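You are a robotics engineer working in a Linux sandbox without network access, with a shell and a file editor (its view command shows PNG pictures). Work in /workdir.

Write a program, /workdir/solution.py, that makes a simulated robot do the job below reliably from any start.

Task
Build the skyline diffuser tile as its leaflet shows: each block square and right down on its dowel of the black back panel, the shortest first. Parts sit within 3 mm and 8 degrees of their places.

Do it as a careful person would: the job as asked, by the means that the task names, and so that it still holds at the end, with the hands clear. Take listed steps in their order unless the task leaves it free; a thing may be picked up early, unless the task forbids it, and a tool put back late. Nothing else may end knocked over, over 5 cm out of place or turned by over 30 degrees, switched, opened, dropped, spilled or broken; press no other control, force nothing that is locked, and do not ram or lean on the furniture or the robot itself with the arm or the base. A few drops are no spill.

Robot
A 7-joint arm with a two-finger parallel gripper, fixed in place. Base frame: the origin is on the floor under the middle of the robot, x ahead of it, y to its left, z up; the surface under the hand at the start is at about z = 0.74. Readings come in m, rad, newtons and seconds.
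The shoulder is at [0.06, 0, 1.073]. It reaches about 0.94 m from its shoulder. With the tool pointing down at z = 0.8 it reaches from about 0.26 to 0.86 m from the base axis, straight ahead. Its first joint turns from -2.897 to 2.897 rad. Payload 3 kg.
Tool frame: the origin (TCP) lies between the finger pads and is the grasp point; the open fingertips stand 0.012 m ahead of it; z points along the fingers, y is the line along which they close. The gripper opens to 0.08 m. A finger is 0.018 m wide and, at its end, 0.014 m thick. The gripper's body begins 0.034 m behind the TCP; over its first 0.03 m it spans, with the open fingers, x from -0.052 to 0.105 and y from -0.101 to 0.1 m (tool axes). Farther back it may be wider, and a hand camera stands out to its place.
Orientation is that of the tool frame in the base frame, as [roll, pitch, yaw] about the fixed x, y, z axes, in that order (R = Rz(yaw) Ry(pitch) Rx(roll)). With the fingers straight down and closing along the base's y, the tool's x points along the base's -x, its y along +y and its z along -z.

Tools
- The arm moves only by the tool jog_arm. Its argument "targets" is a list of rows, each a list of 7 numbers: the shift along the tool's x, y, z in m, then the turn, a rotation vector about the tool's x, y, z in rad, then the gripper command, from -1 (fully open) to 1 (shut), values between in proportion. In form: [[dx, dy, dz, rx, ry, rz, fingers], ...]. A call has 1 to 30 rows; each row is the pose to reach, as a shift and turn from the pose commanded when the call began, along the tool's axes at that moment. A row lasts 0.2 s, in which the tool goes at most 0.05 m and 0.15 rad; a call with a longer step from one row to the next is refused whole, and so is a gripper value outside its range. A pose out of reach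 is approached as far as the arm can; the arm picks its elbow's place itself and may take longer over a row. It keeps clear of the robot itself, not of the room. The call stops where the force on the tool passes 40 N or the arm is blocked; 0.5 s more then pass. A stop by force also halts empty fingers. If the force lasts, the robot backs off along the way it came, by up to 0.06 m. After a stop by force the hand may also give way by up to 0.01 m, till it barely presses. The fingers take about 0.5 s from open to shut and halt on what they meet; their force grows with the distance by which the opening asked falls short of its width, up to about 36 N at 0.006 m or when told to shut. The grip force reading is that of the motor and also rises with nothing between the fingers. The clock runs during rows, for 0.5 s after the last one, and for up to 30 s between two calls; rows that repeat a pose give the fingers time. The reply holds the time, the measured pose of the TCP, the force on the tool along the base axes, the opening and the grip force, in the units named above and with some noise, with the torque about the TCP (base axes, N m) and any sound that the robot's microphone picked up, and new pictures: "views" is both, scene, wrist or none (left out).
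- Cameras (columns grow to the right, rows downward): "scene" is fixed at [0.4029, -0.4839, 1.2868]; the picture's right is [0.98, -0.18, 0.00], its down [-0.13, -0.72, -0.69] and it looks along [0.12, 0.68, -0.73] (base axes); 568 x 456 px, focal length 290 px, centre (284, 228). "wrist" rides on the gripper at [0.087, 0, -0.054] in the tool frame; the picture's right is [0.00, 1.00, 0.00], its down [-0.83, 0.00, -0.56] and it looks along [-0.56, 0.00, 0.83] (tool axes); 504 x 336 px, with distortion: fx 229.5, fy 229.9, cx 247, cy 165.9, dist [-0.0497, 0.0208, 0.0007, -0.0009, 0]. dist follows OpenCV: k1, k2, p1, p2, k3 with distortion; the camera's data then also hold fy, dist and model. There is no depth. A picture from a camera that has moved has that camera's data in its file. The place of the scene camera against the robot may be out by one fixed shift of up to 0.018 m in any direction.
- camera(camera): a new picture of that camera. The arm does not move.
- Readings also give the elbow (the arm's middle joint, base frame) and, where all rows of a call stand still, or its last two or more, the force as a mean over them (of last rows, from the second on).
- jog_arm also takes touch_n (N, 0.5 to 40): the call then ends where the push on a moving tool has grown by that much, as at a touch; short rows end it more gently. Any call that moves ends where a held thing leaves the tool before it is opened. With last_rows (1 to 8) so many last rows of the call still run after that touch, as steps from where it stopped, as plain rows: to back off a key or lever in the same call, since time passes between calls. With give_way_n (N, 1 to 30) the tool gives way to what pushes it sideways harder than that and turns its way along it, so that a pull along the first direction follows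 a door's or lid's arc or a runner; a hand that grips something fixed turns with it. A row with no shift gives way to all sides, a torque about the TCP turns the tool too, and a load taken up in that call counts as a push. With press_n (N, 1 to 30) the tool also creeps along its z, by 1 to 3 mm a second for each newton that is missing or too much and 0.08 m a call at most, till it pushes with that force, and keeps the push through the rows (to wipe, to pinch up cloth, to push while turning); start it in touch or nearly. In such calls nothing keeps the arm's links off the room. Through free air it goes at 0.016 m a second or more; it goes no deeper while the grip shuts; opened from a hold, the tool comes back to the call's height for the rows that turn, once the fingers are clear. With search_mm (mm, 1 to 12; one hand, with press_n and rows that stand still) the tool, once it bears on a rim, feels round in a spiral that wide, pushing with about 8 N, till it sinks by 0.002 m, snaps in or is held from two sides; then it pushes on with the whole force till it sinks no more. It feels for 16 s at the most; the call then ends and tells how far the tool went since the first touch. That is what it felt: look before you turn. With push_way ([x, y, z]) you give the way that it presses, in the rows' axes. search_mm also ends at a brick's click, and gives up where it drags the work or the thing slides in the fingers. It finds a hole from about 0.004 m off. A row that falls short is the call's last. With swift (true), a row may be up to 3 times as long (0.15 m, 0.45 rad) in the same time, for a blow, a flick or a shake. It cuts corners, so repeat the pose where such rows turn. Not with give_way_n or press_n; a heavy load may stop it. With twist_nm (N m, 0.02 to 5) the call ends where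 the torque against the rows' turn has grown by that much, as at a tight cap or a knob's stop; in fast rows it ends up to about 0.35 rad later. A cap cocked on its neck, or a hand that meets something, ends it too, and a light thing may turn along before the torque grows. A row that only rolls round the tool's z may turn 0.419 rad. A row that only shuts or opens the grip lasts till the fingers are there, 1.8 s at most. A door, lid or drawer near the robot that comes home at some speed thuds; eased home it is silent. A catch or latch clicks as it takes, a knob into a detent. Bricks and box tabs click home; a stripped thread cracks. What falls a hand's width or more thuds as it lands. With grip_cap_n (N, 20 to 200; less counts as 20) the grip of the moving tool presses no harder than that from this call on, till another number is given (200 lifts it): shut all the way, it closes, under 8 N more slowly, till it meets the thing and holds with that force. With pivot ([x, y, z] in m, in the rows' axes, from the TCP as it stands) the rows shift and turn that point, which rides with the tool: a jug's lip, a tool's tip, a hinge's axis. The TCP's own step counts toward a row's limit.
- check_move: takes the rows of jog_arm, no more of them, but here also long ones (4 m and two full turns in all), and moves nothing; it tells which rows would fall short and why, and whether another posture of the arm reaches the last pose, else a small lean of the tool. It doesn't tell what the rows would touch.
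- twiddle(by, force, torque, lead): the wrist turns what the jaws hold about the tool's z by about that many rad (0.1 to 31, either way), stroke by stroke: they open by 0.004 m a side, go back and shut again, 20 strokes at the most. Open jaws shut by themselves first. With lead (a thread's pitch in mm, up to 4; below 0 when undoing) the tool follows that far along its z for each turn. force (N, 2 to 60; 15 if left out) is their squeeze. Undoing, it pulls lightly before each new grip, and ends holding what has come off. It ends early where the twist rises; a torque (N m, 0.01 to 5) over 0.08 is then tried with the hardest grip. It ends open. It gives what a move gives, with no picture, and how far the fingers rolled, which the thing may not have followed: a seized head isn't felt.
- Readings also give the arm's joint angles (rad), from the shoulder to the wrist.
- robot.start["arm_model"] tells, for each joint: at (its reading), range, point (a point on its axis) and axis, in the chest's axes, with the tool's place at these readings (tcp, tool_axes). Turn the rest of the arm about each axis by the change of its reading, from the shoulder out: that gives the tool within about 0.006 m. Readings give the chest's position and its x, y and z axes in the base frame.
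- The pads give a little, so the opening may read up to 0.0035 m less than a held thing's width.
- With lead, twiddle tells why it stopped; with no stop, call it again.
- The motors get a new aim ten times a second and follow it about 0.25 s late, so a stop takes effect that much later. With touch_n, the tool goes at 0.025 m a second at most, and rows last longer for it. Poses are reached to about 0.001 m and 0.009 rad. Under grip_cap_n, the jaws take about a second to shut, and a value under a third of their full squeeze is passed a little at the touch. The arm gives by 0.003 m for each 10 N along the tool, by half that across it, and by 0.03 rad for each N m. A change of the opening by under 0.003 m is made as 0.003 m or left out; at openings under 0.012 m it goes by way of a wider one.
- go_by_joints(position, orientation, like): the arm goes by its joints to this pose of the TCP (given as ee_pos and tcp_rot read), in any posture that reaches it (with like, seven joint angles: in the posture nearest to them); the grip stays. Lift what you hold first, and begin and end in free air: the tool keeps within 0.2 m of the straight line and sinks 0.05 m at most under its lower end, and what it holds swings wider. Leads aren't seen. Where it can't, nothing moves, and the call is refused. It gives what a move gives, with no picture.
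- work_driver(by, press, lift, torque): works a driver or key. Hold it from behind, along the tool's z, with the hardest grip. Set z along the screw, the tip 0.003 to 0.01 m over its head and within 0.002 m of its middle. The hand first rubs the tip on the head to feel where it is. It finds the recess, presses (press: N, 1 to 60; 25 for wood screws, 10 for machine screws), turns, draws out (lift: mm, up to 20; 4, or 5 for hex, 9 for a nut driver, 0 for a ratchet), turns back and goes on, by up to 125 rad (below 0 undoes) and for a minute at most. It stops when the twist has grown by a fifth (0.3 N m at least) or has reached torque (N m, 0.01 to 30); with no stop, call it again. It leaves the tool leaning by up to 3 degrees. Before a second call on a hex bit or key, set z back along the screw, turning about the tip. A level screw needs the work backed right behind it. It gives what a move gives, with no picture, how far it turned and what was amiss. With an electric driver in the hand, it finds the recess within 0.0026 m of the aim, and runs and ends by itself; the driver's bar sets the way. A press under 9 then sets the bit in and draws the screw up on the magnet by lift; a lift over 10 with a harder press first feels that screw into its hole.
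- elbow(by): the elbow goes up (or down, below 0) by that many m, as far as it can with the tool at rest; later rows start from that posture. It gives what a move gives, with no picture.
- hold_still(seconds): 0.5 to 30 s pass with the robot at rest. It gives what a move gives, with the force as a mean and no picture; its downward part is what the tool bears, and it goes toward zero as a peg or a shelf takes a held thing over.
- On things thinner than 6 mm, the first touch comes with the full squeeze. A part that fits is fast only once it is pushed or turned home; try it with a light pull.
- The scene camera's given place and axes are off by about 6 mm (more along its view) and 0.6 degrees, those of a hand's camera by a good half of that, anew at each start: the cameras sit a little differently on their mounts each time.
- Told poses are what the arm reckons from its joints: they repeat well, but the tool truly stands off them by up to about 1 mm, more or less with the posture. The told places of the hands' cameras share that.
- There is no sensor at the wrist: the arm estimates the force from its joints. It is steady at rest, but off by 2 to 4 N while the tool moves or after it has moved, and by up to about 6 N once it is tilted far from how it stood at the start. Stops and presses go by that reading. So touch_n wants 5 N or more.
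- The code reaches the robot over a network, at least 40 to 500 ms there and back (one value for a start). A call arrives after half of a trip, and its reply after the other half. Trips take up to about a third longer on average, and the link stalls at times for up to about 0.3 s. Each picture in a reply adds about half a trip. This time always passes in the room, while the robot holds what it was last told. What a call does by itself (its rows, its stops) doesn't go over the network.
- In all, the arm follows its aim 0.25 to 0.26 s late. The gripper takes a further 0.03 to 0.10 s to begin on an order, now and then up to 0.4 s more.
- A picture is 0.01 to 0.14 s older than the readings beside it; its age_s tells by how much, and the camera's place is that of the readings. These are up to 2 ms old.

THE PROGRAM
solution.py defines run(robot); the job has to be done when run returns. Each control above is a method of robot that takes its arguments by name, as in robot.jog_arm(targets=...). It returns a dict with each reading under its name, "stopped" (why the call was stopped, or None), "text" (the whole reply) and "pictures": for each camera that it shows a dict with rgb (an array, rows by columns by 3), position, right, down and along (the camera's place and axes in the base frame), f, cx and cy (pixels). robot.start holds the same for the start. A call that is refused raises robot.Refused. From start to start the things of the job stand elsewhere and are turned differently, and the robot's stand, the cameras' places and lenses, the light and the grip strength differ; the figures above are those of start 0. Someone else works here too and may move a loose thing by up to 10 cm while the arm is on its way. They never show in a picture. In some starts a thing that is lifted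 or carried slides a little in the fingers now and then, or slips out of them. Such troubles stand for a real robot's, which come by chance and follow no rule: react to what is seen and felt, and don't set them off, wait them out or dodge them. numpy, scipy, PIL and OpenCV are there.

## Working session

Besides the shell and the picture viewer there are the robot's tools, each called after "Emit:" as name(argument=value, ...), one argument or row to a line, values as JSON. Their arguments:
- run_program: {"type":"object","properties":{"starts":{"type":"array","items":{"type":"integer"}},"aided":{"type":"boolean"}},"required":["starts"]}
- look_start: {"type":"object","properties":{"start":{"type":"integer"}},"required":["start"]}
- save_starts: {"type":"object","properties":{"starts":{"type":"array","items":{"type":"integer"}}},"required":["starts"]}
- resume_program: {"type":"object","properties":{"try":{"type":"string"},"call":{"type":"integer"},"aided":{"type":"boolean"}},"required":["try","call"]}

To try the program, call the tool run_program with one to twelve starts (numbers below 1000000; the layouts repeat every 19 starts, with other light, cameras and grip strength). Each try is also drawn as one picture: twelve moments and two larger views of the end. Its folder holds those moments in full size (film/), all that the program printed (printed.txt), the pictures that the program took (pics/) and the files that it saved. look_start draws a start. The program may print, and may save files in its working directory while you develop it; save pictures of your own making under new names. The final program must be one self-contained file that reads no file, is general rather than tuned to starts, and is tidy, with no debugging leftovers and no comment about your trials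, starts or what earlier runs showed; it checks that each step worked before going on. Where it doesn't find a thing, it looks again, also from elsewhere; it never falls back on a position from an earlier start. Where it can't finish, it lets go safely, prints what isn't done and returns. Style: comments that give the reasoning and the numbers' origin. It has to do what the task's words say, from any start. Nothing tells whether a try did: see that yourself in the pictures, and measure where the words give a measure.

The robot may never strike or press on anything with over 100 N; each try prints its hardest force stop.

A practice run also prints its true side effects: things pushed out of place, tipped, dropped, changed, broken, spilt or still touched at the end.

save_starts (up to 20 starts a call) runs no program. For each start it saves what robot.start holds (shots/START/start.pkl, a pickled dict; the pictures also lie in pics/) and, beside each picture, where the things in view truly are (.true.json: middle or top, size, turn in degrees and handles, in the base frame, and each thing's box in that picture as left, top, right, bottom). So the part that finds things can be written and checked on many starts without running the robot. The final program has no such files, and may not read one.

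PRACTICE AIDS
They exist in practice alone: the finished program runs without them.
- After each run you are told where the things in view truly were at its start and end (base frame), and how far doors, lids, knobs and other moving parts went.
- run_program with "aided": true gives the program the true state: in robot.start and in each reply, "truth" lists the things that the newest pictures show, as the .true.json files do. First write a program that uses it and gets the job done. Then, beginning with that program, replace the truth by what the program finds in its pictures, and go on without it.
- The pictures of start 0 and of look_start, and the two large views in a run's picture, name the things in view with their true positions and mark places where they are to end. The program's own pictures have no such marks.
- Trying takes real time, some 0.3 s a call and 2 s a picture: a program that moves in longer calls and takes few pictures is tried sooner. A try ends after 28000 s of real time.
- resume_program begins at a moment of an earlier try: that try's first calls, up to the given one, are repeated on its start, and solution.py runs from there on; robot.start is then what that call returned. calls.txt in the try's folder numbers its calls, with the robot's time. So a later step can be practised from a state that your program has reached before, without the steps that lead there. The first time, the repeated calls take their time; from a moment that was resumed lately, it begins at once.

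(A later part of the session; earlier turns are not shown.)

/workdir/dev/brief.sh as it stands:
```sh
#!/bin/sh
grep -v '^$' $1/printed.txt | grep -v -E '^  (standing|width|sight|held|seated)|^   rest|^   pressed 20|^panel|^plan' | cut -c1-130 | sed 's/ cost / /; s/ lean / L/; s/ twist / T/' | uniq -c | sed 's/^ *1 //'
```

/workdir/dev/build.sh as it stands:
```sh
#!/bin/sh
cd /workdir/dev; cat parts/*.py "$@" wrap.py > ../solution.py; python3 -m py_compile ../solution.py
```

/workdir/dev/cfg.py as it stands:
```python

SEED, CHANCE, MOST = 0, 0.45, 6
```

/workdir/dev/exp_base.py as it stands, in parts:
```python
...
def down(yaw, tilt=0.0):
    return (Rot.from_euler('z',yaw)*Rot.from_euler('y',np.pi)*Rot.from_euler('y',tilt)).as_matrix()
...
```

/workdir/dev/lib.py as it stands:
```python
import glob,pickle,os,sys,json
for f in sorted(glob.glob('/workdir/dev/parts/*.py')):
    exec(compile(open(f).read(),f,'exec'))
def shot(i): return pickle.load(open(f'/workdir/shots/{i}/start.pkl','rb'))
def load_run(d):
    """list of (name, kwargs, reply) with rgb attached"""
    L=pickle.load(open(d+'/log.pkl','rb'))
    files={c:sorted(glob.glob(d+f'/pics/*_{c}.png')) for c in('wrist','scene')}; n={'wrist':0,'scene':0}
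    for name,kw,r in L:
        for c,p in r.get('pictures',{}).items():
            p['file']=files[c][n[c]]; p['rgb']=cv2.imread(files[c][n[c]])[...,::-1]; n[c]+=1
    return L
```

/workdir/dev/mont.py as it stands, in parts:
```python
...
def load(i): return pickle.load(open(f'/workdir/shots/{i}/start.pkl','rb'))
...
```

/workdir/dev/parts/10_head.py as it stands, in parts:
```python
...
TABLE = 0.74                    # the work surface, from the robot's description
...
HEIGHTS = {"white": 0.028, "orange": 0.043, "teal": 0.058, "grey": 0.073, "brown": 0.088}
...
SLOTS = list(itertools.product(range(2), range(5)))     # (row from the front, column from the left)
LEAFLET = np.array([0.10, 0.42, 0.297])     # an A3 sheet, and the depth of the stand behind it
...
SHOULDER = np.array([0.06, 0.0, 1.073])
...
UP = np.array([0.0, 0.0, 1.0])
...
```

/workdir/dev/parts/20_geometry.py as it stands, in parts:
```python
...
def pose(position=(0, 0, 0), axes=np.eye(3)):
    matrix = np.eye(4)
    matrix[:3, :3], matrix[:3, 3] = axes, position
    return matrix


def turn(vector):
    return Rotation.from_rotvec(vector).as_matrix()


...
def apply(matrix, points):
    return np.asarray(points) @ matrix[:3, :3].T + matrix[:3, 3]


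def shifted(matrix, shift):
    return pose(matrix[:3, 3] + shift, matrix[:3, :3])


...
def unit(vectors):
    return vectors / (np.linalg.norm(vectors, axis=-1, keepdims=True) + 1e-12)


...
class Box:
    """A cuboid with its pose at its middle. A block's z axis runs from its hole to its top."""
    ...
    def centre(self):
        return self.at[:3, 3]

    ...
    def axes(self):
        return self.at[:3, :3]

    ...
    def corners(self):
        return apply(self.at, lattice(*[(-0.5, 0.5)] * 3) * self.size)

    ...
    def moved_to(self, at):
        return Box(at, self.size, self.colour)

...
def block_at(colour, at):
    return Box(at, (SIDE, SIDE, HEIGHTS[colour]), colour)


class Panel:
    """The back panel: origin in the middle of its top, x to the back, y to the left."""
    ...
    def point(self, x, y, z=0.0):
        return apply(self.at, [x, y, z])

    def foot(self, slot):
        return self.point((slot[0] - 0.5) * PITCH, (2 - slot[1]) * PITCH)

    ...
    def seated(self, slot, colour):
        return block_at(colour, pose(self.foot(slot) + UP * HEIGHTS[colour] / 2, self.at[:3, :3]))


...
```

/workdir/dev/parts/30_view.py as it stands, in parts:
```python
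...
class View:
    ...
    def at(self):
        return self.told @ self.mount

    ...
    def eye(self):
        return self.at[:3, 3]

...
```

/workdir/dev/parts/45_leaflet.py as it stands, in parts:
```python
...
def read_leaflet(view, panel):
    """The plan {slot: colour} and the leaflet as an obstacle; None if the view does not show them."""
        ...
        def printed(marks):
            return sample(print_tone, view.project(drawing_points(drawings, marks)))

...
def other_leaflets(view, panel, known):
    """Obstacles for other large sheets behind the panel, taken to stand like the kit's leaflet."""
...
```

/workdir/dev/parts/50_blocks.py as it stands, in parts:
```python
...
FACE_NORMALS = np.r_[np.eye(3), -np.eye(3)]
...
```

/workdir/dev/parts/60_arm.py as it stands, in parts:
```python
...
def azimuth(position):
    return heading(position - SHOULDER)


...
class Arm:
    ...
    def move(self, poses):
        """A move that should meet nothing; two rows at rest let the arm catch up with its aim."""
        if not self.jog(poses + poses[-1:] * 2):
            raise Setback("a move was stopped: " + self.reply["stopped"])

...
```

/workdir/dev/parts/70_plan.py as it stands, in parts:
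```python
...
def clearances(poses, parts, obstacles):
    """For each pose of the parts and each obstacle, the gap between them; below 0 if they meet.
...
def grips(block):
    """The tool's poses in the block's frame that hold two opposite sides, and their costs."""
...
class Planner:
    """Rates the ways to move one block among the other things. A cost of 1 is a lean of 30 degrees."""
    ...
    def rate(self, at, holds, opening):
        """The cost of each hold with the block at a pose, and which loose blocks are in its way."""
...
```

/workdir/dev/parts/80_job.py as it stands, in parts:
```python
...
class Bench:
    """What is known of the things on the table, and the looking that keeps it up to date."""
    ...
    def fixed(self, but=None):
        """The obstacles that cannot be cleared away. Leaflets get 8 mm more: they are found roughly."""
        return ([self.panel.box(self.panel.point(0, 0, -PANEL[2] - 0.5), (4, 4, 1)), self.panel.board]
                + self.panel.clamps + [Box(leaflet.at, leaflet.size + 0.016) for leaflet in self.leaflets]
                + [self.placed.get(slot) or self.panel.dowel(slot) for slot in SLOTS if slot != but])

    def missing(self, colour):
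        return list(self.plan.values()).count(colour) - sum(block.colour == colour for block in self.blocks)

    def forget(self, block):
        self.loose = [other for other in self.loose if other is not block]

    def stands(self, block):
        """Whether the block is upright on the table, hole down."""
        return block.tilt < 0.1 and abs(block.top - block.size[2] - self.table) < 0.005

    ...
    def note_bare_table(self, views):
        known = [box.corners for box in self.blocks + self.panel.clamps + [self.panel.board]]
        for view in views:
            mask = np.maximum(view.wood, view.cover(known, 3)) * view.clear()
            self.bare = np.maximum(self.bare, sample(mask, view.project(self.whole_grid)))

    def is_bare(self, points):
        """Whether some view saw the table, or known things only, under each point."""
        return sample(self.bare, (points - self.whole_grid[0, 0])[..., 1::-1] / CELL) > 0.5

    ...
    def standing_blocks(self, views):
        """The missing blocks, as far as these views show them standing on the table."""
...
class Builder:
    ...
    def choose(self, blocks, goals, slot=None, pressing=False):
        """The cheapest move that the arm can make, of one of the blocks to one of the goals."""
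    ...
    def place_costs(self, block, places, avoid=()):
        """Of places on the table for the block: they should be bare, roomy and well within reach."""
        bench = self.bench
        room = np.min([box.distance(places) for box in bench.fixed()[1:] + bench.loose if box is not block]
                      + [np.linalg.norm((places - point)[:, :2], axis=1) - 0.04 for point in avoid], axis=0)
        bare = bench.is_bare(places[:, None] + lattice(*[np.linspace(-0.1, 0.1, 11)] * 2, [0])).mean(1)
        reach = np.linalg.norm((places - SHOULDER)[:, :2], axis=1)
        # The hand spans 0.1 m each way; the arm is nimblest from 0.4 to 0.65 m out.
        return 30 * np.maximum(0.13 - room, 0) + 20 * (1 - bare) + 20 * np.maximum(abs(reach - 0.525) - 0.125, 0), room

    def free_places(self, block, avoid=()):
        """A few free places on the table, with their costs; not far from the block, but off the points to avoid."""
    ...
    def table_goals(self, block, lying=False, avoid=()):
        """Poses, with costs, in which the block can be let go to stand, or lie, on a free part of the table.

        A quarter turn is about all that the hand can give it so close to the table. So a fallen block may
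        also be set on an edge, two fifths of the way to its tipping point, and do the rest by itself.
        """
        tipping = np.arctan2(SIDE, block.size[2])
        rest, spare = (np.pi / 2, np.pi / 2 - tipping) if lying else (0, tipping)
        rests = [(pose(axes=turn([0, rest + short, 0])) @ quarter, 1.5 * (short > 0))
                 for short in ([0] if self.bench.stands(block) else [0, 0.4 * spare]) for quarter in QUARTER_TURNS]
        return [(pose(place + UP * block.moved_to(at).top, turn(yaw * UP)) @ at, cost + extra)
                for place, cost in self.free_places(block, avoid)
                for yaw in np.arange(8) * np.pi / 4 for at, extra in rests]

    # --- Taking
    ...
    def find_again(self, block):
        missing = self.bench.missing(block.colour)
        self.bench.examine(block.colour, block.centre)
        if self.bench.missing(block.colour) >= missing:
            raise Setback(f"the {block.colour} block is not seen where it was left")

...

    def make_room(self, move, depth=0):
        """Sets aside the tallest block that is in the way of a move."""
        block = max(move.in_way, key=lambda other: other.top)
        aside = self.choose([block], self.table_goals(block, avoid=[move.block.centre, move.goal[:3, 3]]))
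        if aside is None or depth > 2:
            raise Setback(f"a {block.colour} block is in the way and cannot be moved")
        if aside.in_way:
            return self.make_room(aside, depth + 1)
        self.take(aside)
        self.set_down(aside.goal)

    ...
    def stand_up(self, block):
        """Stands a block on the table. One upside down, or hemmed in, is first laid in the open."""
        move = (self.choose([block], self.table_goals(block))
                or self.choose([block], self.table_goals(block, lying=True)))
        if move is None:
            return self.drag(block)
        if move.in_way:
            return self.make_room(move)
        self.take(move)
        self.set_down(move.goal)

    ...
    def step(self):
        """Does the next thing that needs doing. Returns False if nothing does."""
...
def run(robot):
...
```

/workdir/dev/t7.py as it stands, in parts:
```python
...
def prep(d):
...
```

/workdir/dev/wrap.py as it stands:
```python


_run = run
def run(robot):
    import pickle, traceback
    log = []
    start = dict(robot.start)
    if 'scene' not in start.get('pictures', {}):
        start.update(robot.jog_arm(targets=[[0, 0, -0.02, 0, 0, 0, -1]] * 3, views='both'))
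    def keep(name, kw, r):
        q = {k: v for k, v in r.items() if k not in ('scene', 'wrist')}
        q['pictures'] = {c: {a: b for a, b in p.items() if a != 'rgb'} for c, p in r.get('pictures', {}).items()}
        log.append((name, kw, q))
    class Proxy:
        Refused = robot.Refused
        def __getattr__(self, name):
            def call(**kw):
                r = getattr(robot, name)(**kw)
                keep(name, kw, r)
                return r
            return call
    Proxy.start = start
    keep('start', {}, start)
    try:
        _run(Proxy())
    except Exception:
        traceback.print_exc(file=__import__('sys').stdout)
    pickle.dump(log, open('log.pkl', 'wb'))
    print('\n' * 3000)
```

Emit:
resume_program(
  try="runs/012_start22",
  call=67,
  aided=true,
)

```text
start 22: the program ran to its end; ended at 2047 s after 1214 calls; force stops 0; side effects: none; picture: runs/016_start22/film.png
truly, at the start (base frame, m): white diffuser block middle [0.566, 0.321, 0.754], turned 24.0 degrees; white diffuser block middle [0.438, 0.16, 0.754], turned 101.0 degrees; orange diffuser block middle [0.483, -0.061, 0.762], turned 172.0 degrees; orange diffuser block middle [0.375, 0.137, 0.762], turned -85.0 degrees; teal diffuser block middle [0.65, 0.366, 0.769], turned -65.0 degrees; teal diffuser block middle [0.461, 0.022, 0.769], turned -108.0 degrees; grey diffuser block middle [0.65, -0.072, 0.777], turned -95.0 degrees; grey diffuser block middle [0.354, 0.218, 0.777], turned -36.0 degrees; brown diffuser block middle [0.556, -0.061, 0.784], turned 97.0 degrees; brown diffuser block middle [0.382, 0.338, 0.784], turned 148.0 degrees
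truly, at the end (base frame, m): white diffuser block middle [0.52, 0.216, 0.766], turned 90.0 degrees; white diffuser block middle [0.53, -0.235, 0.754], turned 90.0 degrees; orange diffuser block middle [0.483, -0.061, 0.762], turned 172.0 degrees; orange diffuser block middle [0.372, 0.136, 0.762], turned -92.0 degrees; teal diffuser block middle [0.65, 0.366, 0.769], turned -65.0 degrees; teal diffuser block middle [0.463, 0.021, 0.769], turned -112.0 degrees; grey diffuser block middle [0.65, -0.072, 0.777], turned -95.0 degrees; grey diffuser block middle [0.354, 0.218, 0.777], turned -36.0 degrees; brown diffuser block middle [0.556, -0.061, 0.784], turned 97.0 degrees; brown diffuser block middle [0.382, 0.338, 0.784], turned 148.0 degrees
```

```bash
cd /workdir; for d in $(ls -d runs/* | tail -2); do echo == $d; dev/brief.sh $d | head -70; done
```

```text
== runs/015_start19
  examine brown [0.413 0.208 0.76 ] 4
    rated [0.02, 0.01, 0.01, 0.02, 0.01, 0.02, 0.01, 0.01]
    tumbled 0.05
  examine brown [ 1.04  -0.461  0.76 ] 0
  examine brown [ 1.004 -0.374  0.76 ] 0
  examine brown [ 0.413 -0.563  0.76 ] 1
  examine brown [ 0.825 -0.145  0.784] 4
    rated [0.01, 0.0, 0.43, 0.0, 0.06, 0.0, 0.0, 0.0]
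    tumbled 0.49
    holes None 0.026219951652973326
    found brown [ 0.8244 -0.1446  0.7852] [0. 0. 1.] 0.44
move white 6.9 L20 20 T91 -57 [0.    0.01  0.015] 0.068 [] 0
move white 8.4 L20 20 T81 7 [0.    0.01  0.015] 0.068 [] 0
Looking again: the white block is not where it was.
  rejected white [ 1.119 -0.167  0.754] 0.24
  examine white [0.674 0.076 0.753] 4
    rated [0.27, 0.05, 0.78, 0.12]
    holes None 0.04199613913401336
    found white [0.6695 0.0666 0.7667] [-0. -0.  1.] 0.78
press white 0.3 L0 0 T-36 -36 [0.    0.    0.026] 0 [] 0
move white 3.2 L0 0 T32 -89 [0.    0.    0.015] 0.068 [] 0
move orange 1.3 L0 0 T63 88 [0.    0.    0.011] 0.068 [] 0
move orange 25.1 L20 20 T46 -86 [-0.01   0.     0.022] 0.068 ['grey'] 0
move grey 1.1 L0 0 T34 -18 [0.    0.    0.026] 0.068 [] 0
move orange 9.1 L20 20 T46 -86 [-0.01   0.     0.022] 0.068 [] 0
Looking again: the fingers did not close on the orange block.
  examine orange [ 0.789 -0.409  0.762] 4
    rated [0.62, 0.38, 0.07, 0.03]
    holes None 0.062477996640121096
    found orange [ 0.7894 -0.4092  0.7606] [-0.3   0.96  0.  ] 0.62
press orange 6.7 L34 34 T-1 2 [-0.035 -0.    -0.   ] 0 [] 0
  examine orange [ 0.719 -0.409  0.761] 4
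    rated [0.69, 0.44, 0.07, 0.01]
    holes 0.6255235019338912 0.054416211419598695
    found orange [ 0.7203 -0.4101  0.7604] [-0.28  0.96  0.  ] 0.69
move orange 24.4 L30 43 T-42 3 [-0.01   0.     0.003] 0.068 ['grey'] 0
move grey 1.0 L0 0 T-18 -13 [0.    0.    0.026] 0.068 [] 0
move orange 8.1 L30 43 T-42 70 [-0.01   0.     0.003] 0.068 [] 0
  examine orange [ 0.68  -0.296  0.766] 4
    rated [0.42, 0.67, 0.09, 0.0]
    holes None 0.030074543264917705
    found orange [ 0.6883 -0.288   0.762 ] [-0.  0.  1.] 0.67
move orange 1.0 L0 0 T-20 -85 [0.    0.    0.011] 0.068 [] 0
move teal 0.5 L0 0 T15 5 [0.    0.    0.019] 0.068 [] 0
move teal 0.6 L0 0 T6 -6 [0.    0.    0.019] 0.068 [] 0
move grey 0.9 L0 0 T-13 -89 [0.    0.    0.026] 0.068 [] 0
move grey 1.2 L10 10 T-60 9 [0.    0.    0.026] 0.068 [] 0
move brown 0.6 L0 0 T7 9 [0.    0.    0.034] 0.068 [] 0
move brown 1.1 L10 10 T13 -2 [0.    0.    0.034] 0.068 [] 0
10 of 10 blocks are on their dowels.
== runs/016_start22
      2   rejected white [0.524 0.22  0.757] 0.21
  examine white [0.528 0.221 0.76 ] 4
    rated [0.16, 0.05, 0.6, 0.03]
    tumbled 0.6
    holes None 0.009247054341608328
    found white [0.5217 0.2164 0.7681] [-0.  0.  1.] 0.6
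press white 0.1 L0 0 T-25 -25 [ 0.    -0.     0.026] 0 [] 0
move white 3.4 L0 0 T-9 75 [0.    0.    0.015] 0.068 [] 0
Looking again: the block does not go onto its dowel.
move white 3.7 L0 0 T26 -105 [0.    0.    0.015] 0.068 [] 0
Looking again: the block does not go onto its dowel.
move white 4.6 L0 0 T-64 -15 [0.    0.    0.015] 0.068 [] 0
Looking again: the block does not go onto its dowel.
move white 5.3 L20 20 T27 76 [0.    0.01  0.015] 0.068 [] 0
  slid? [-16.5  -0.    4.5  -0.  180.    0. ] share 0.00
Looking again: the block does not go onto its dowel.
move white 6.2 L20 20 T26 74 [-0.01   0.     0.015] 0.068 [] 0
Looking again: the block does not go onto its dowel.
move white 6.3 L0 0 T116 165 [0.    0.    0.015] 0.068 [] 0
Looking again: the block does not go onto its dowel.
move white 6.5 L20 20 T115 -104 [0.    0.01  0.015] 0.068 [] 0
Looking again: the block does not go onto its dowel.
move white 7.1 L20 20 T-62 -15 [0.    0.01  0.015] 0.068 [] 0
Looking again: the block does not go onto its dowel.
  slid? [ -15.2    0.     7.1    0.4 -299.6   -0.3] share 0.45
move white 7.4 L20 20 T-65 165 [-0.01   0.     0.015] 0.068 [] 0
Looking again: the block has slid too far in the fingers.
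move white 7.5 L0 0 T26 75 [0.    0.    0.015] 0.068 [] 0
Looking again: the block does not go onto its dowel.
move white 8.4 L0 0 T-63 -105 [0.    0.    0.015] 0.068 [] 0
Looking again: the block does not go onto its dowel.
move white 9.0 L0 0 T116 -15 [0.    0.    0.015] 0.068 [] 0
Looking again: the block does not go onto its dowel.
move white 9.3 L20 20 T27 76 [ 0.01  -0.     0.015] 0.068 [] 0
Looking again: the block does not go onto its dowel.
move white 10.2 L20 20 T26 74 [0.    0.01  0.015] 0.068 [] 0
Looking again: the block does not go onto its dowel.
Stopping: many tries in a row have brought no progress.
Not done: the orange block is missing from place 2 from the left in the front row.
Not done: the grey block is missing from place 3 from the left in the front row.
Not done: the teal block is missing from place 4 from the left in the front row.
Not done: the brown block is missing from place 5 from the left in the front row.
Not done: the teal block is missing from place 1 from the left in the back row.
Not done: the brown block is missing from place 2 from the left in the back row.
Not done: the white block is missing from place 3 from the left in the back row.
Not done: the orange block is missing from place 4 from the left in the back row.
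Not done: the grey block is missing from place 5 from the left in the back row.
1 of 10 blocks are on their dowels.
```

```bash
cd /workdir; grep -E 'standing' runs/016_start22/printed.txt | head -12; grep -n -B8 -A6 'share 0.00' runs/016_start22/printed.txt | cut -c1-120 | head -50; sed -n '/    def set_down/,/    def check_placed/p' dev/parts/80_job.py
```

```text
  standing brown [ 0.558 -0.062  0.784] 0.87
  standing teal [0.651 0.366 0.773] 0.86
  standing teal [0.464 0.021 0.77 ] 0.84
  standing orange [ 0.484 -0.061  0.762] 0.83
  standing white [0.421 0.043 0.755] 0.81
  standing orange [0.374 0.137 0.763] 0.78
  standing grey [ 0.653 -0.072  0.777] 0.7
  standing grey [0.355 0.219 0.778] 0.67
  standing brown [0.384 0.341 0.784] 0.65
107-   rest [ 1.1 -2.4 15.7] [1. 0. 5.]
108-  held [ 0.  -0.  -0.1 -0.2  0.1 -0.2] share 0.86
109-   rest [-1.7 -2.4 15.5] [-1.  0.  6.]
110-  held [-0.2 -0.3 -0.4 -0.3 -0.1  0.2] share 0.86
111-   rest [-1.9  0.1 15.7] [-1.  1. -2.]
112-  held [-0.1  0.1 -0.4  0.3 -4.6  0. ] share 0.86
113-   rest [-1.3  2.  15.6] [ 4. -2.  4.]
114-  held [-0.8  0.  -0.1 -0.2 -2.2  0.4] share 0.83
115:  slid? [-16.5  -0.    4.5  -0.  180.    0. ] share 0.00
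116-   rest [ 1.6  1.9 15.5] [ 4. -3.  5.]
117-Looking again: the block does not go onto its dowel.
118-  held [ 0.3  0.2 -0.3 -1.4  2.8  1. ] share 0.91
119-  seated (0, 0) [ 0.7 -0.8  3.2 -0.9] shown 2.00 share 0.94
120-move white cost 6.2 lean 20 20 twist 26 74 [-0.01   0.     0.015] 0.068 [] 0
121-  sight [ 0.8 -2.2 -0.   2.7] share 0.86
    def set_down(self, goal):
        """Sets the held block on the table."""
        arm, bench = self.arm, self.bench
        bench.travel(self.tool_for(shifted(goal, UP * 0.03)))
        self.measure_held()
        arm.glide(self.tool_for(shifted(goal, UP * 0.012)))
        if arm.feel(-UP * 0.03):
            raise Setback("the block does not reach the table")
        block = bench.held.moved_to(goal)
        self.let_go()
        if bench.stands(block):
            bench.loose.append(block)
        else:
            self.find_again(block)

    def find_again(self, block):
        missing = self.bench.missing(block.colour)
        self.bench.examine(block.colour, block.centre)
        if self.bench.missing(block.colour) >= missing:
            raise Setback(f"the {block.colour} block is not seen where it was left")

    def check_placed(self, slot):
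```

```bash
cd /workdir/dev; python3 - <<'EOF'
p='parts/80_job.py'; s=open(p).read()
a='''        if bench.stands(block):
            bench.loose.append(block)
        else:
            self.find_again(block)
'''
assert a in s
s=s.replace(a,'''        self.find_again(block)
''')
open(p,'w').write(s)
EOF
cat t12.py | head -40; cat t15.py | head -30; ls ../runs | tr '\n' ' '
```

```text
from lib import *
import time
plan=dict(zip(SLOTS,['white','orange','grey','teal','brown','teal','brown','white','orange','grey']))
for i in range(19):
    T={}
    for j in (i,i+19):
      for c in('scene','wrist'):
        for t in json.load(open(f'/workdir/shots/{j}/pics/000_{c}.true.json'))['things']: T[(t['name'],tuple(t['centre']))]=t
    T=list(T.values()); s=shot(i)
    spots = sorted(spot_panel(View(s, "scene"), (0.4, 0), 0.7, 0.005)[:2] + spot_panel(View(s), (0.4, 0), 0.7, 0.005)[:2], reverse=True)
    _,x,y,yaw=spots[0]; yaw=round(wrap(yaw-0.4,np.pi)/(np.pi/4)+0.5)*np.pi/4; yaw=0 if y<0.25 else np.pi/4
    panel=Panel(pose((x,y,.752),turn(yaw*UP)))
    loose=[block_at(t['name'].split()[0],pose(t['centre'],turn(np.radians(t['yaw'])*UP))) for t in T if 'diffuser block' in t['name']]
    leaf=[]
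    for t in T:
        if t['name']=='diffuser leaflet':
            ly=np.radians(t['yaw']+90); f=np.array(t['centre'])-0.0965*turn(ly*UP)[:,0]; f[2]=.74
            leaf.append(Box(pose(f,turn(ly*UP)@turn([0,LEAFLET_LEAN,0]))@pose(LEAFLET*(.5,0,.5)),LEAFLET+0.01))
    leaf.append(Box(panel.at@pose((.145,-.555,-.012),turn([0,LEAFLET_LEAN,0]))@pose(LEAFLET*(.5,0,.5)),LEAFLET+0.01))
    placed={}; out=[]; t0=time.time(); n=len(loose)
    for c in HEIGHTS:
        for slot in [s for s in SLOTS if plan[s]==c]:
            fixed=[Box(pose((0,0,.24)),(4,4,1)),panel.board]+panel.clamps+leaf+[placed.get(s,panel.dowel(s)) for s in SLOTS if s!=slot]
            goals=[(panel.seated(slot,c).at@q,0) for q in QUARTER_TURNS]
            mv=sorted([m for b in loose if b.colour==c for m in possible_moves(b,goals,fixed,loose)],key=lambda m:m.cost)
            if not mv: out.append(c[0]+':NONE'); continue
            m=mv[0]; tool=m.block.at@m.grip
            out.append('%s%.1f/l%d/d%d%s'%(c[0],m.cost,round(np.degrees(np.arccos(min(1,-tool[2,2])))),round(1000*(HEIGHTS[c]/2-m.grip[2,3])),''.join('!'+b.colour[0] for b in m.in_way)+('n' if m.opening<.06 else '')))
            loose.remove(m.block); placed[slot]=panel.seated(slot,c)
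    print(i,n,len(leaf),' '.join(out),'%.0fs'%(time.time()-t0))
from lib import *
import lib,time
from t7 import prep
class A: pass
for d in sorted(glob.glob('/workdir/runs/00[6789]_*')):
    views,panel,T=prep(d); t0=time.time()
    b=Bench(A()); b.panel=Panel(shifted(panel.at,UP*(.752-panel.top))); b.plan,l=read_leaflet(views[3],b.panel); b.leaflets=[l]
    out=[]; lib.print=lambda *a: out.append(a)
    f=b.standing_blocks(views[:4]); del lib.print
    tt=[t for t in T if 'diffuser block' in t['name']]
    ok=sum(min(np.linalg.norm(x.centre-t['centre']) for t in tt if t['name'].startswith(x.colour))<0.005 for x in f)
    o=other_leaflets(views[3],b.panel,f+[l])
    print(d[-8:],len(f),ok,sorted(float(a[3]) for a in out if 'stand' in a[0])[:3],[(a[1],float(a[3])) for a in out if 'rej' in a[0]][:3],[apply(np.linalg.inv(panel.at)@x.at,LEAFLET*(-.5,.5,-.5)).round(3)[:2] for x in o],'%.0fs'%(time.time()-t0))
002_start0 003_start0 004_start0 006_start7 007_start1 007_start12 007_start15 007_start17 007_start18 007_start19 007_start2 007_start3 007_start4 007_start9 008_start19 009_start20 009_start21 009_start22 009_start23 009_start26 009_start28 009_start31 009_start37 010_start22 011_start21 011_start26 012_start19 012_start20 012_start22 013_start19 014_start22 015_start19 016_start22 
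```

```bash
cd /workdir/dev; cat > t20.py <<'EOF'
# offline: can the planner resolve a fallen block anywhere?  (instant moves, reach by strain only)
from lib import *
import lib,time,copy
from t7 import prep
class Mock:
    def can_reach(self,*t): return True
if not os.path.exists('benches.pkl'):
    out={}
    for d in sorted(glob.glob('/workdir/runs/00[6789]_*')):
        views,panel,T=prep(d)
        b=Bench(Mock()); b.panel=Panel(shifted(panel.at,UP*(.752-panel.top))); b.plan,l=read_leaflet(views[3],b.panel); b.leaflets=[l]
        lib.print=lambda *a: None
        b.loose=b.standing_blocks(views[:4]); b.leaflets+=other_leaflets(views[3],b.panel,b.loose+[l]); b.note_bare_table(views[:4])
        if len(b.loose)==10: out[int(d.split('start')[1])%19]=(b.panel.at,b.plan,[x.at for x in b.leaflets],[(x.colour,x.at) for x in b.loose],b.bare)
    pickle.dump(out,open('benches.pkl','wb'))
B=pickle.load(open('benches.pkl','rb'))
def settle(b):
    n=FACE_NORMALS@b.axes.T; k=n[np.argmax(n[:,2])]
    tip=turn(unit(np.cross(k,UP))*np.arccos(min(k[2],1)))
    b=b.moved_to(pose(b.centre,tip@b.axes)); return b.moved_to(shifted(b.at,UP*(TABLE-b.corners[:,2].min())))
class Sim(Builder):
    def __init__(s,data):
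        s.arm=Mock(); b=s.bench=Bench(s.arm); s.failed=[]; s.log=[]; s.repairs=dict.fromkeys(SLOTS,0)
        b.panel=Panel(data[0]); b.plan=data[1]; b.leaflets=[Box(a,LEAFLET) for a in data[2]]; b.loose=[block_at(*x) for x in data[3]]; b.bare=data[4]
    def take(s,m): s.bench.forget(m.block); s.bench.held=m.block; s.m=m
    def set_down(s,goal):
        b=settle(s.bench.held.moved_to(goal)); s.bench.loose.append(b); s.log.append(b.colour[0]+('S' if s.bench.stands(b) else 'L')+'%.0f'%s.m.cost)
    def insert(s,slot,goal): s.log.append(s.bench.held.colour[0]+'I%.0f'%s.m.cost); s.bench.down.add(slot)
    def let_go(s): pass
    def check_placed(s,slot): pass
    def reach_over(s,m):
        s.bench.forget(m.block); s.bench.loose.append(m.block.moved_to(m.goal)); s.log.append('D%.0f'%m.cost); raise StopIteration
lib.print=lambda *a: None
if __name__=='__main__':
  rng=np.random.default_rng(int(sys.argv[1])); res=[]
  for trial in range(int(sys.argv[2])):
    lay=rng.choice(list(B)); s=Sim(B[lay]); b=s.bench
    order=sorted(SLOTS,key=lambda q:HEIGHTS[b.plan[q]]); n=rng.integers(10)
    for q in order[:n]:
        b.forget([x for x in b.loose if x.colour==b.plan[q]][rng.integers(2) if b.missing(b.plan[q])==0 and sum(x.colour==b.plan[q] for x in b.loose)==2 else 0]); b.placed[q]=b.panel.seated(q,b.plan[q]); b.down.add(q)
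    blk=[x for x in b.loose if x.colour==b.plan[order[n]]][0]; b.forget(blk)
    for _ in range(1000):
        u=rng.random(); c=blk.centre*(1-u)+b.panel.foot(order[n])*u+rng.normal(0,.05,3)
        tilt=rng.choice([np.pi/2,np.pi],p=[.75,.25] if blk.size[2]<.06 else [.95,.05])
        f=settle(blk.moved_to(pose(c,turn(UP*rng.uniform(0,6.3))@turn([0,tilt,0]))))
        if clearances(np.eye(4)[None],[f],b.fixed()[1:-10]+b.blocks).min()>-0.0 and b.is_bare(f.centre[None])[0]: break
    b.loose.append(f); t0=time.time(); ok=False
    for k in range(9):
        try: s.step()
        except StopIteration: pass
        except Setback as e: s.log.append(str(e)); break
        if len(b.placed)>n: ok=True; break
    res.append(ok)
    if not ok or len(s.log)>4: sys.stdout.write('%s lay %d n %d %s tilt %.0f at %s r %.2f axis %s: %s %.0fs\n'%('ok  ' if ok else 'FAIL',lay,n,f.colour,np.degrees(tilt),apply(np.linalg.inv(b.panel.at),f.centre).round(2)[:2],np.hypot(*(f.centre-SHOULDER)[:2]),(f.axes[:,2]@b.panel.at[:3,:3]).round(1)[:2],' '.join(s.log),time.time()-t0)); sys.stdout.flush()
  sys.stdout.write('%d of %d\n'%(sum(res),len(res)))
EOF
export OMP_NUM_THREADS=1 OPENBLAS_NUM_THREADS=1; timeout 200 python3 t20.py 0 1; (timeout 340 python3 t20.py 1 40 > /tmp/o1 &) ; timeout 340 python3 t20.py 2 40; cat /tmp/o1
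```

```text
1 of 1
FAIL lay 15 n 4 teal tilt 90 at [0.11 0.22] r 0.77 axis [0.5 0.8]: D7 tL8 tL4 tL3 tL3 tL3 tL3 tL3 tL3 12s
FAIL lay 1 n 0 white tilt 90 at [-0.23 -0.  ] r 0.26 axis [-0.7 -0.7]: wL8 wL3 wL3 wL3 wL3 wL3 wL3 wL3 wL3 14s
FAIL lay 17 n 3 orange tilt 90 at [-0.08  0.03] r 0.43 axis [-0.2  1. ]: D2 bS2 gS3 gS2 gS2 gS2 gS2 gS2 gS2 21s
FAIL lay 7 n 1 white tilt 90 at [ 0.08 -0.01] r 0.74 axis [ 1.  -0.2]: bS3 wL8 tS4 tS3 tS3 tS3 tS3 tS3 tS3 21s
36 of 40
ok   lay 1 n 1 white tilt 180 at [0.06 0.18] r 0.56 axis [0. 0.]: gS4 wL12 tS6 wS9 wI3 8s
ok   lay 3 n 1 white tilt 180 at [-0.1   0.02] r 0.41 axis [0. 0.]: tS2 oS6 wL13 wS8 wI3 9s
ok   lay 18 n 9 brown tilt 90 at [ 0.12 -0.07] r 0.60 axis [0.6 0.8]: D4 D3 bL4 bS8 bI1 3s
FAIL lay 18 n 2 orange tilt 90 at [-0.11  0.07] r 0.38 axis [0. 1.]: bS2 bS2 bS2 bS2 bS2 bS2 bS2 bS2 bS2 20s
FAIL lay 7 n 0 white tilt 180 at [-0.08 -0.07] r 0.57 axis [0. 0.]: tS4 oS3 oS3 oS3 oS3 oS3 oS3 oS3 oS3 30s
```

```bash
cd /workdir/dev; cat > t21.py <<'EOF'
from t20 import *
s=Sim(B[15]); b=s.bench; b.loose=[]
for c in HEIGHTS:
  for r in (0.35,0.45,0.6):
    row=[]
    for a in range(0,360,30):
        az=-0.4
        f=settle(block_at(c,pose(SHOULDER*(1,1,0)+r*np.array([np.cos(az),np.sin(az),0])+UP*.76,turn(UP*(az+np.radians(a)))@turn([0,np.pi/2,0]))))
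        b.loose=[f]; b.leaflets=[]
        m=s.choose([f],s.table_goals(f)[:128])
        row.append('  --  ' if m is None else '%4.1f%s'%(m.cost,'t ' if m.goal[2,2]<.999 else '  '))
    sys.stdout.write('%-6s %.2f '%(c,r)+''.join(row)+'\n')
  if c=='teal': break
EOF
export OMP_NUM_THREADS=1 OPENBLAS_NUM_THREADS=1; time python3 t21.py; cat /tmp/o1 | tail -3
```

```text
white  0.35 10.1t 10.1t 10.2t 10.4t 11.3t 14.3t   --  14.3t 11.3t 10.4t 10.2t 10.1t 
white  0.45 10.2t 10.2t 10.3t 10.5t 10.3t 10.2t 10.2t 10.2t 10.3t 10.5t 10.3t 10.2t 
white  0.60 10.5t 10.4t 10.5t 10.7t 10.5t 10.4t 10.3t 10.4t 10.5t 10.7t 10.5t 10.4t 
orange 0.35 10.4t 10.4t 10.5t 10.7t 11.9t   --    --    --  11.9t 10.7t 10.5t 10.4t 
orange 0.45 10.5t 10.6t 10.7t 10.8t 10.6t 10.5t 10.4t 10.5t 10.6t 10.8t 10.7t 10.6t 
orange 0.60 11.0t 10.8t 10.9t 11.0t 10.8t 10.7t 10.6t 10.7t 10.8t 11.0t 10.9t 10.8t 
teal   0.35 10.8t 10.8t 10.9t 11.1t 12.7t   --    --    --  12.7t 11.1t 10.9t 10.8t 
teal   0.45 10.8t 10.8t 11.0t 11.2t 11.3t 11.2t 11.2t 11.2t 11.3t 11.2t 11.0t 10.8t 
teal   0.60 11.4t 11.0t 11.1t 11.3t 11.5t 11.4t 11.3t 11.4t 11.5t 11.3t 11.1t 11.0t 
FAIL lay 7 n 0 white tilt 180 at [-0.08 -0.07] r 0.57 axis [0. 0.]: tS4 oS3 oS3 oS3 oS3 oS3 oS3 oS3 oS3 30s
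FAIL lay 1 n 3 orange tilt 90 at [-0.03 -0.24] r 0.52 axis [-0.6  0.8]: tS2 tS2 tS2 tS2 tS2 tS2 tS2 tS2 tS2 18s
37 of 40
real	0m36.281s
user	0m35.633s
sys	0m0.228s
```

```bash
cd /workdir/dev; python3 - <<'EOF'
p='parts/80_job.py'; s=open(p).read()
def rep(a,b):
    global s
    assert s.count(a)==1,(s.count(a),a)
    s=s.replace(a,b)
rep('''        return [(pose(place + UP * block.moved_to(at).top, turn(yaw * UP)) @ at, cost + extra)
                for place, cost in self.free_places(block, avoid)
                for yaw in np.arange(8) * np.pi / 4 for at, extra in rests]
''','''        # It is not laid with its top towards the robot: close in, the arm could not take it from there.
        yaws = np.arange(-2, 3 if lying else 6) * np.pi / 4
        return [(pose(place + UP * block.moved_to(at).top, turn((azimuth(place) + yaw) * UP)) @ at, cost + extra)
                for place, cost in self.free_places(block, avoid) for yaw in yaws for at, extra in rests]
''')
rep('''np.linalg.norm((places - point)[:, :2], axis=1) - 0.04 for point in avoid]''','''np.linalg.norm((places - point)[:, :2], axis=1) - 0.075 for point in avoid]''')
rep('''    def make_room(self, move, depth=0):
        """Sets aside the tallest block that is in the way of a move."""
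        block = max(move.in_way, key=lambda other: other.top)
        aside = self.choose([block], self.table_goals(block, avoid=[move.block.centre, move.goal[:3, 3]]))
''','''    def make_room(self, move, depth=0):
        """Sets aside the tallest block that is in the way of a move, clear of the hand and the wrist."""
        block = max(move.in_way, key=lambda other: other.top)
        avoid = [apply(tool, (0, 0, -back)) for tool in move.ends for back in (0, 0.08, 0.16)]
        aside = self.choose([block], self.table_goals(block, avoid=avoid))
''')
open(p,'w').write(s)
EOF
export OMP_NUM_THREADS=1 OPENBLAS_NUM_THREADS=1; (timeout 560 python3 t20.py 1 70 > /tmp/o1 &) ; timeout 560 python3 t20.py 2 70; sleep 10; cat /tmp/o1
```

```text
ok   lay 15 n 4 teal tilt 90 at [0.11 0.22] r 0.77 axis [0.5 0.8]: D7 tL9 bS2 gS4 tS7 tI1 6s
FAIL lay 15 n 6 grey tilt 90 at [-0.11  0.09] r 0.52 axis [0.3 0.9]: D1 gL4 gL4 gL4 gL4 gL4 gL4 gL4 gL4 9s
ok   lay 17 n 3 orange tilt 90 at [-0.08  0.03] r 0.43 axis [-0.2  1. ]: D2 bS2 gS3 oS7 oI2 7s
ok   lay 7 n 1 white tilt 90 at [ 0.08 -0.01] r 0.74 axis [ 1.  -0.2]: bS3 wL8 tS5 wS8 wI3 7s
ok   lay 18 n 0 white tilt 90 at [-0.15  0.07] r 0.35 axis [-1.   0.3]: bS2 gS5 oS4 wS11 wI3 8s
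69 of 70
ok   lay 1 n 1 white tilt 180 at [0.06 0.18] r 0.56 axis [0. 0.]: gS4 wL11 tS6 wS10 wI4 8s
ok   lay 3 n 1 white tilt 180 at [-0.1   0.02] r 0.41 axis [0. 0.]: tS3 oS6 wL12 wS7 wI3 8s
ok   lay 18 n 9 brown tilt 90 at [ 0.12 -0.07] r 0.60 axis [0.6 0.8]: D4 D3 bL4 bS8 bI1 3s
ok   lay 7 n 0 white tilt 180 at [-0.08 -0.07] r 0.57 axis [0. 0.]: tS6 oS2 wL11 wS7 wI4 9s
ok   lay 17 n 9 brown tilt 90 at [0.09 0.02] r 0.59 axis [0.2 1. ]: D4 D4 D2 D2 bS9 bI1 4s
ok   lay 3 n 9 brown tilt 90 at [ 0.11 -0.06] r 0.60 axis [-0.7  0.7]: D5 D5 D3 bS12 bI1 3s
70 of 70
```

```bash
cd /workdir/dev; python3 - <<'EOF'
p='parts/80_job.py'; s=open(p).read()
a='''        # It is not laid with its top towards the robot: close in, the arm could not take it from there.
        yaws = np.arange(-2, 3 if lying else 6) * np.pi / 4
'''
assert a in s
s=s.replace(a,'''        # It is laid across the arm's direction: that way round it is the surest to be stood up next.
        yaws = (-np.pi / 2, np.pi / 2) if lying else np.arange(8) * np.pi / 4
''')
open(p,'w').write(s)
s=open('t20.py').read()
s=s.replace("if not ok or len(s.log)>4:","if not ok or len(s.log)>5:")
open('t20.py','w').write(s)
EOF
export OMP_NUM_THREADS=1 OPENBLAS_NUM_THREADS=1; (timeout 560 python3 t20.py 1 130 > /tmp/o1 &) ; timeout 560 python3 t20.py 3 130; sleep 15; cat /tmp/o1
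```

```text
FAIL lay 18 n 7 grey tilt 90 at [ 0.18 -0.3 ] r 0.71 axis [0.9 0.4]: no way was found to get at the grey block 1s
129 of 130
ok   lay 17 n 9 brown tilt 90 at [0.09 0.02] r 0.59 axis [0.2 1. ]: D4 D4 D2 D2 bS9 bI1 3s
FAIL lay 1 n 4 teal tilt 90 at [0.11 0.11] r 0.60 axis [-0.9 -0.5]: tL3 tL3 tL3 tL3 tL3 tL3 tL3 tL3 tL3 7s
```

```bash
cd /workdir/dev; cat /tmp/o1; cat > t21.py <<'EOF'
from t20 import *
s=Sim(B[1]); b=s.bench
order=sorted(SLOTS,key=lambda q:HEIGHTS[b.plan[q]])
for q in order[:4]:
    b.forget([x for x in b.loose if x.colour==b.plan[q]][0]); b.placed[q]=b.panel.seated(q,b.plan[q]); b.down.add(q)
for which in (0,1):
  s2=copy.deepcopy(s); b=s2.bench
  blk=[x for x in b.loose if x.colour=='teal'][which]; b.forget(blk)
  f=settle(blk.moved_to(pose(b.panel.point(.11,.11),turn(UP*np.arctan2(-.5,-.9))@turn([0,np.pi/2,0])))); b.loose.append(f)
  for k in range(3):
    s2.step(); x=b.loose[-1]
    sys.stdout.write('%s %s %s %s\n'%(s2.log[-1],apply(np.linalg.inv(b.panel.at),x.centre).round(2),x.axes[:,2].round(1),np.hypot(*(x.centre-SHOULDER)[:2]).round(2)))
    if b.stands(x): break
    P=Planner(b,x,None); G=s2.table_goals(x); h,c=grips(x); r,_=P.rate(x.at,h,.052); t=x.at@h[r<np.inf]
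    sys.stdout.write('  goals %d grips %d hand axis along block axis: %s places %s\n'%(len(G),(r<np.inf).sum(),np.unique((-t[:,:3,2]@x.axes[:,2]).round(2)),[(apply(np.linalg.inv(b.panel.at),p).round(2)[:2],round(c,1)) for p,c in s2.free_places(x)]))
EOF
export OMP_NUM_THREADS=1 OPENBLAS_NUM_THREADS=1; python3 t21.py
```

```text
ok   lay 17 n 9 brown tilt 90 at [0.09 0.02] r 0.59 axis [0.2 1. ]: D4 D4 D2 D2 bS9 bI1 3s
FAIL lay 1 n 4 teal tilt 90 at [0.11 0.11] r 0.60 axis [-0.9 -0.5]: tL3 tL3 tL3 tL3 tL3 tL3 tL3 tL3 tL3 7s
129 of 130
tL3 [0.11 0.2  0.01] [ 0.3 -1.   0. ] 0.62
  goals 256 grips 112 hand axis along block axis: [-0.77 -0.64 -0.5  -0.34 -0.17 -0.    0.17  0.34] places [(array([0.11, 0.2 ]), np.float64(1.0)), (array([-0.01, -0.37]), np.float64(1.9)), (array([-0.16, -0.1 ]), np.float64(3.0)), (array([-0.16,  0.05]), np.float64(3.1))]
tL3 [0.11 0.2  0.01] [ 0.3 -1.   0. ] 0.62
  goals 256 grips 112 hand axis along block axis: [-0.77 -0.64 -0.5  -0.34 -0.17 -0.    0.17  0.34] places [(array([0.11, 0.2 ]), np.float64(1.0)), (array([-0.01, -0.37]), np.float64(1.9)), (array([-0.16, -0.1 ]), np.float64(3.0)), (array([-0.16,  0.05]), np.float64(3.1))]
tL3 [0.11 0.2  0.01] [ 0.3 -1.   0. ] 0.62
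  goals 256 grips 112 hand axis along block axis: [-0.77 -0.64 -0.5  -0.34 -0.17 -0.    0.17  0.34] places [(array([0.11, 0.2 ]), np.float64(1.0)), (array([-0.01, -0.37]), np.float64(1.9)), (array([-0.16, -0.1 ]), np.float64(3.0)), (array([-0.16,  0.05]), np.float64(3.1))]
tL3 [-0.13 -0.22  0.01] [-0.6 -0.8  0. ] 0.42
  goals 256 grips 155 hand axis along block axis: [-0.77 -0.64 -0.5  -0.34 -0.17  0.    0.17  0.34  0.5   0.64  0.77] places [(array([-0.13, -0.22]), np.float64(0.1)), (array([-0.07, -0.28]), np.float64(0.3)), (array([-0.01, -0.37]), np.float64(0.7)), (array([-0.16, -0.31]), np.float64(1.1))]
tS7 [-0.13 -0.22  0.02] [ 0. -0.  1.] 0.42
```

```bash
cd /workdir/dev; python3 - <<'EOF'
p='parts/80_job.py'; s=open(p).read()
a='''self.table_goals(block, lying=True)))'''
assert s.count(a)==1
s=s.replace(a,'''self.table_goals(block, lying=True, avoid=[block.centre])))''')
s=s.replace("One upside down, or hemmed in, is first laid in the open.","One upside down, or hemmed in, is first laid elsewhere.")
open(p,'w').write(s)
EOF
printf '\nSEED, CHANCE, MOST = 1, 0.3, 4\n' > cfg.py; ./build.sh cfg.py drop.py
cat > judge.py <<'EOF'
# prints, per run folder, the condensed log
import sys,subprocess
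for d in sys.argv[1:]:
    print('==',d); print(subprocess.run(['/workdir/dev/brief.sh',d],capture_output=True,text=True).stdout)
EOF
cat > brief.sh <<'EOF'
#!/bin/sh
# condensed log: plain moves are shortened to one word each
grep -v '^$' $1/printed.txt | grep -v -E '^  (standing|width|sight|held|seated|rejected)|^   rest|^   pressed 20|^panel|^plan|^    rated' | python3 -c "
import sys,re
out=''
for l in sys.stdin:
    l=l.rstrip(); m=re.match(r'(move|press) (\w+) cost (\S+) lean (\S+) (\S+) .*\] \S+ \[(.*)\] (\d+)',l)
    if m: out+=' %s%s%s'%('P:'*(m[1]=='press'),m[2][0],m[3])+('/L%s,%s'%(m[4],m[5]))*(float(m[4])+float(m[5])>45)+('!'+m[6].replace(chr(39),''))*bool(m[6])+('#'+m[7])*(m[7]!='0')
    elif l.startswith('    '): out+=' |'+re.sub(r'(\.\d\d\d)\d+',r'\1',re.sub(r' +',' ',l))[:90]
    else: out+='\n'+re.sub(r' +',' ',l.replace('Looking again:','>>'))[:110]
print(out)"
EOF
```

```text
(no output)
```

Emit:
run_program(
  starts=[22,23,28,31],
  aided=true,
)

```text
start 22: the program ran to its end; ended at 1086 s after 611 calls; force stops 0; side effects: none; picture: runs/017_start22/film.png
truly, at the start (base frame, m): white diffuser block middle [0.566, 0.321, 0.754], turned 24.0 degrees; white diffuser block middle [0.438, 0.16, 0.754], turned 101.0 degrees; orange diffuser block middle [0.483, -0.061, 0.762], turned 172.0 degrees; orange diffuser block middle [0.375, 0.137, 0.762], turned -85.0 degrees; teal diffuser block middle [0.65, 0.366, 0.769], turned -65.0 degrees; teal diffuser block middle [0.461, 0.022, 0.769], turned -108.0 degrees; grey diffuser block middle [0.65, -0.072, 0.777], turned -95.0 degrees; grey diffuser block middle [0.354, 0.218, 0.777], turned -36.0 degrees; brown diffuser block middle [0.556, -0.061, 0.784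], turned 97.0 degrees; brown diffuser block middle [0.382, 0.338, 0.784], turned 148.0 degrees
truly, at the end (base frame, m): white diffuser block middle [0.561, 0.134, 0.766], turned 90.0 degrees; white diffuser block middle [0.519, 0.217, 0.766], turned 0.0 degrees; orange diffuser block middle [0.561, 0.093, 0.774], turned -90.0 degrees; orange diffuser block middle [0.52, 0.175, 0.774], turned -90.0 degrees; teal diffuser block middle [0.56, 0.217, 0.781], turned -90.0 degrees; teal diffuser block middle [0.52, 0.093, 0.781], turned -90.0 degrees; grey diffuser block middle [0.52, 0.134, 0.789], turned 0.0 degrees; grey diffuser block middle [0.561, 0.052, 0.789], turned 0.0 degrees; brown diffuser block middle [0.56, 0.176, 0.796], turned -90.0 degrees; brown diffuser block middle [0.519, 0.053, 0.796], turned 90.0 degrees; diffuser leaflet middle [0.823, 0.114, 0.873], turned -95.0 degrees

start 23: the program ran to its end; ended at 1446 s after 901 calls; force stops 0; side effects: none; picture: runs/017_start23/film.png
truly, at the start (base frame, m): white diffuser block middle [0.63, 0.247, 0.754], turned 1.0 degrees; white diffuser block middle [0.432, 0.099, 0.754], turned -88.0 degrees; orange diffuser block middle [0.712, -0.107, 0.762], turned -12.0 degrees; orange diffuser block middle [0.413, 0.176, 0.762], turned -112.0 degrees; teal diffuser block middle [0.712, 0.176, 0.769], turned -30.0 degrees; teal diffuser block middle [0.44, -0.062, 0.769], turned -97.0 degrees; grey diffuser block middle [0.537, -0.14, 0.777], turned -70.0 degrees; grey diffuser block middle [0.359, 0.107, 0.777], turned -102.0 degrees; brown diffuser block middle [0.668, -0.039, 0.784], turned -104.0 degrees; brown diffuser block middle [0.508, 0.228, 0.784],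 turned 52.0 degrees; red scrap tray middle [0.38, -0.355, 0.752], turned -90.0 degrees; microphone capsule middle [0.59, -0.395, 0.753], turned -90.0 degrees
truly, at the end (base frame, m): white diffuser block middle [0.519, 0.168, 0.766], turned -90.0 degrees; white diffuser block middle [0.561, 0.086, 0.766], turned 180.0 degrees; orange diffuser block middle [0.561, 0.044, 0.774], turned 180.0 degrees; orange diffuser block middle [0.52, 0.127, 0.774], turned -90.0 degrees; teal diffuser block middle [0.519, 0.043, 0.781], turned 0.0 degrees; teal diffuser block middle [0.56, 0.168, 0.781], turned -90.0 degrees; grey diffuser block middle [0.56, 0.004, 0.789], turned 0.0 degrees; grey diffuser block middle [0.52, 0.084, 0.789], turned -1.0 degrees; brown diffuser block middle [0.56, 0.126, 0.796], turned -90.0 degrees; brown diffuser block middle [0.519, 0.002, 0.796], turned 0.0 degrees; diffuser leaflet middle [0.86, 0.147, 0.873], turned -91.0 degrees

start 28: the program ran to its end; ended at 1262 s after 753 calls; force stops 0; side effects: none; picture: runs/017_start28/film.png
truly, at the start (base frame, m): white diffuser block middle [0.242, 0.727, 0.754], turned 57.0 degrees; white diffuser block middle [0.315, 0.44, 0.754], turned -40.0 degrees; orange diffuser block middle [0.536, 0.313, 0.762], turned 46.0 degrees; orange diffuser block middle [0.26, 0.404, 0.762], turned 132.0 degrees; teal diffuser block middle [0.327, 0.766, 0.769], turned -59.0 degrees; teal diffuser block middle [0.322, 0.356, 0.769], turned -35.0 degrees; grey diffuser block middle [0.579, 0.246, 0.777], turned -117.0 degrees; grey diffuser block middle [0.175, 0.567, 0.777], turned -71.0 degrees; brown diffuser block middle [0.533, 0.524, 0.784], turned 58.0 degrees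; brown diffuser block middle [0.213, 0.643, 0.784], turned 141.0 degrees
truly, at the end (base frame, m): white diffuser block middle [0.372, 0.562, 0.766], turned -45.0 degrees; white diffuser block middle [0.286, 0.592, 0.766], turned -135.0 degrees; orange diffuser block middle [0.314, 0.562, 0.774], turned -135.0 degrees; orange diffuser block middle [0.401, 0.534, 0.774], turned 136.0 degrees; teal diffuser block middle [0.314, 0.621, 0.781], turned -45.0 degrees; teal diffuser block middle [0.371, 0.504, 0.781], turned -45.0 degrees; grey diffuser block middle [0.343, 0.534, 0.789], turned -44.0 degrees; grey diffuser block middle [0.429, 0.504, 0.789], turned -134.0 degrees; brown diffuser block middle [0.4, 0.475, 0.796], turned 45.0 degrees; brown diffuser block middle [0.343, 0.591, 0.796], turned 135.0 degrees; diffuser leaflet middle [0.531, 0.821, 0.873], turned -45.0 degrees

start 31: the program ran to its end; ended at 762 s after 2774 calls; force stops 0; side effects: none; picture: runs/017_start31/film.png
truly, at the start (base frame, m): white diffuser block middle [0.582, 0.291, 0.754], turned 153.0 degrees; white diffuser block middle [0.415, 0.07, 0.754], turned -95.0 degrees; orange diffuser block middle [0.549, -0.189, 0.762], turned 178.0 degrees; orange diffuser block middle [0.434, 0.151, 0.762], turned -118.0 degrees; teal diffuser block middle [0.671, 0.243, 0.769], turned -75.0 degrees; teal diffuser block middle [0.339, -0.083, 0.769], turned -147.0 degrees; grey diffuser block middle [0.545, -0.314, 0.777], turned -40.0 degrees; grey diffuser block middle [0.32, 0.191, 0.777], turned -57.0 degrees; brown diffuser block middle [0.692, -0.123, 0.784], turned 14.0 degrees; brown diffuser block middle [0.506, 0.217, 0.784], turned 43.0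 degrees; snake plant middle [0.44, 0.49, 0.8], turned 180.0 degrees
truly, at the end (base frame, m): white diffuser block middle [0.582, 0.291, 0.754], turned 153.0 degrees; white diffuser block middle [0.519, 0.117, 0.766], turned -90.0 degrees; orange diffuser block middle [0.549, -0.189, 0.762], turned 178.0 degrees; orange diffuser block middle [0.391, 0.157, 0.762], turned -135.0 degrees; teal diffuser block middle [0.44, 0.234, 0.769], turned -103.0 degrees; teal diffuser block middle [0.339, -0.083, 0.769], turned -147.0 degrees; grey diffuser block middle [0.545, -0.314, 0.777], turned -40.0 degrees; grey diffuser block middle [0.32, 0.191, 0.777], turned -57.0 degrees; brown diffuser block middle [0.692, -0.123, 0.784], turned 14.0 degrees; brown diffuser block middle [0.386, -0.238, 0.784], turned -128.0 degrees; red scrap tray middle [0.38, -0.405, 0.752], turned -90.0 degrees; microphone capsule middle [0.59, -0.445, 0.753], turned -90.0 degrees; microphone sleeve middle [0.59, -0.525, 0.77], turned -90.0 degrees
```

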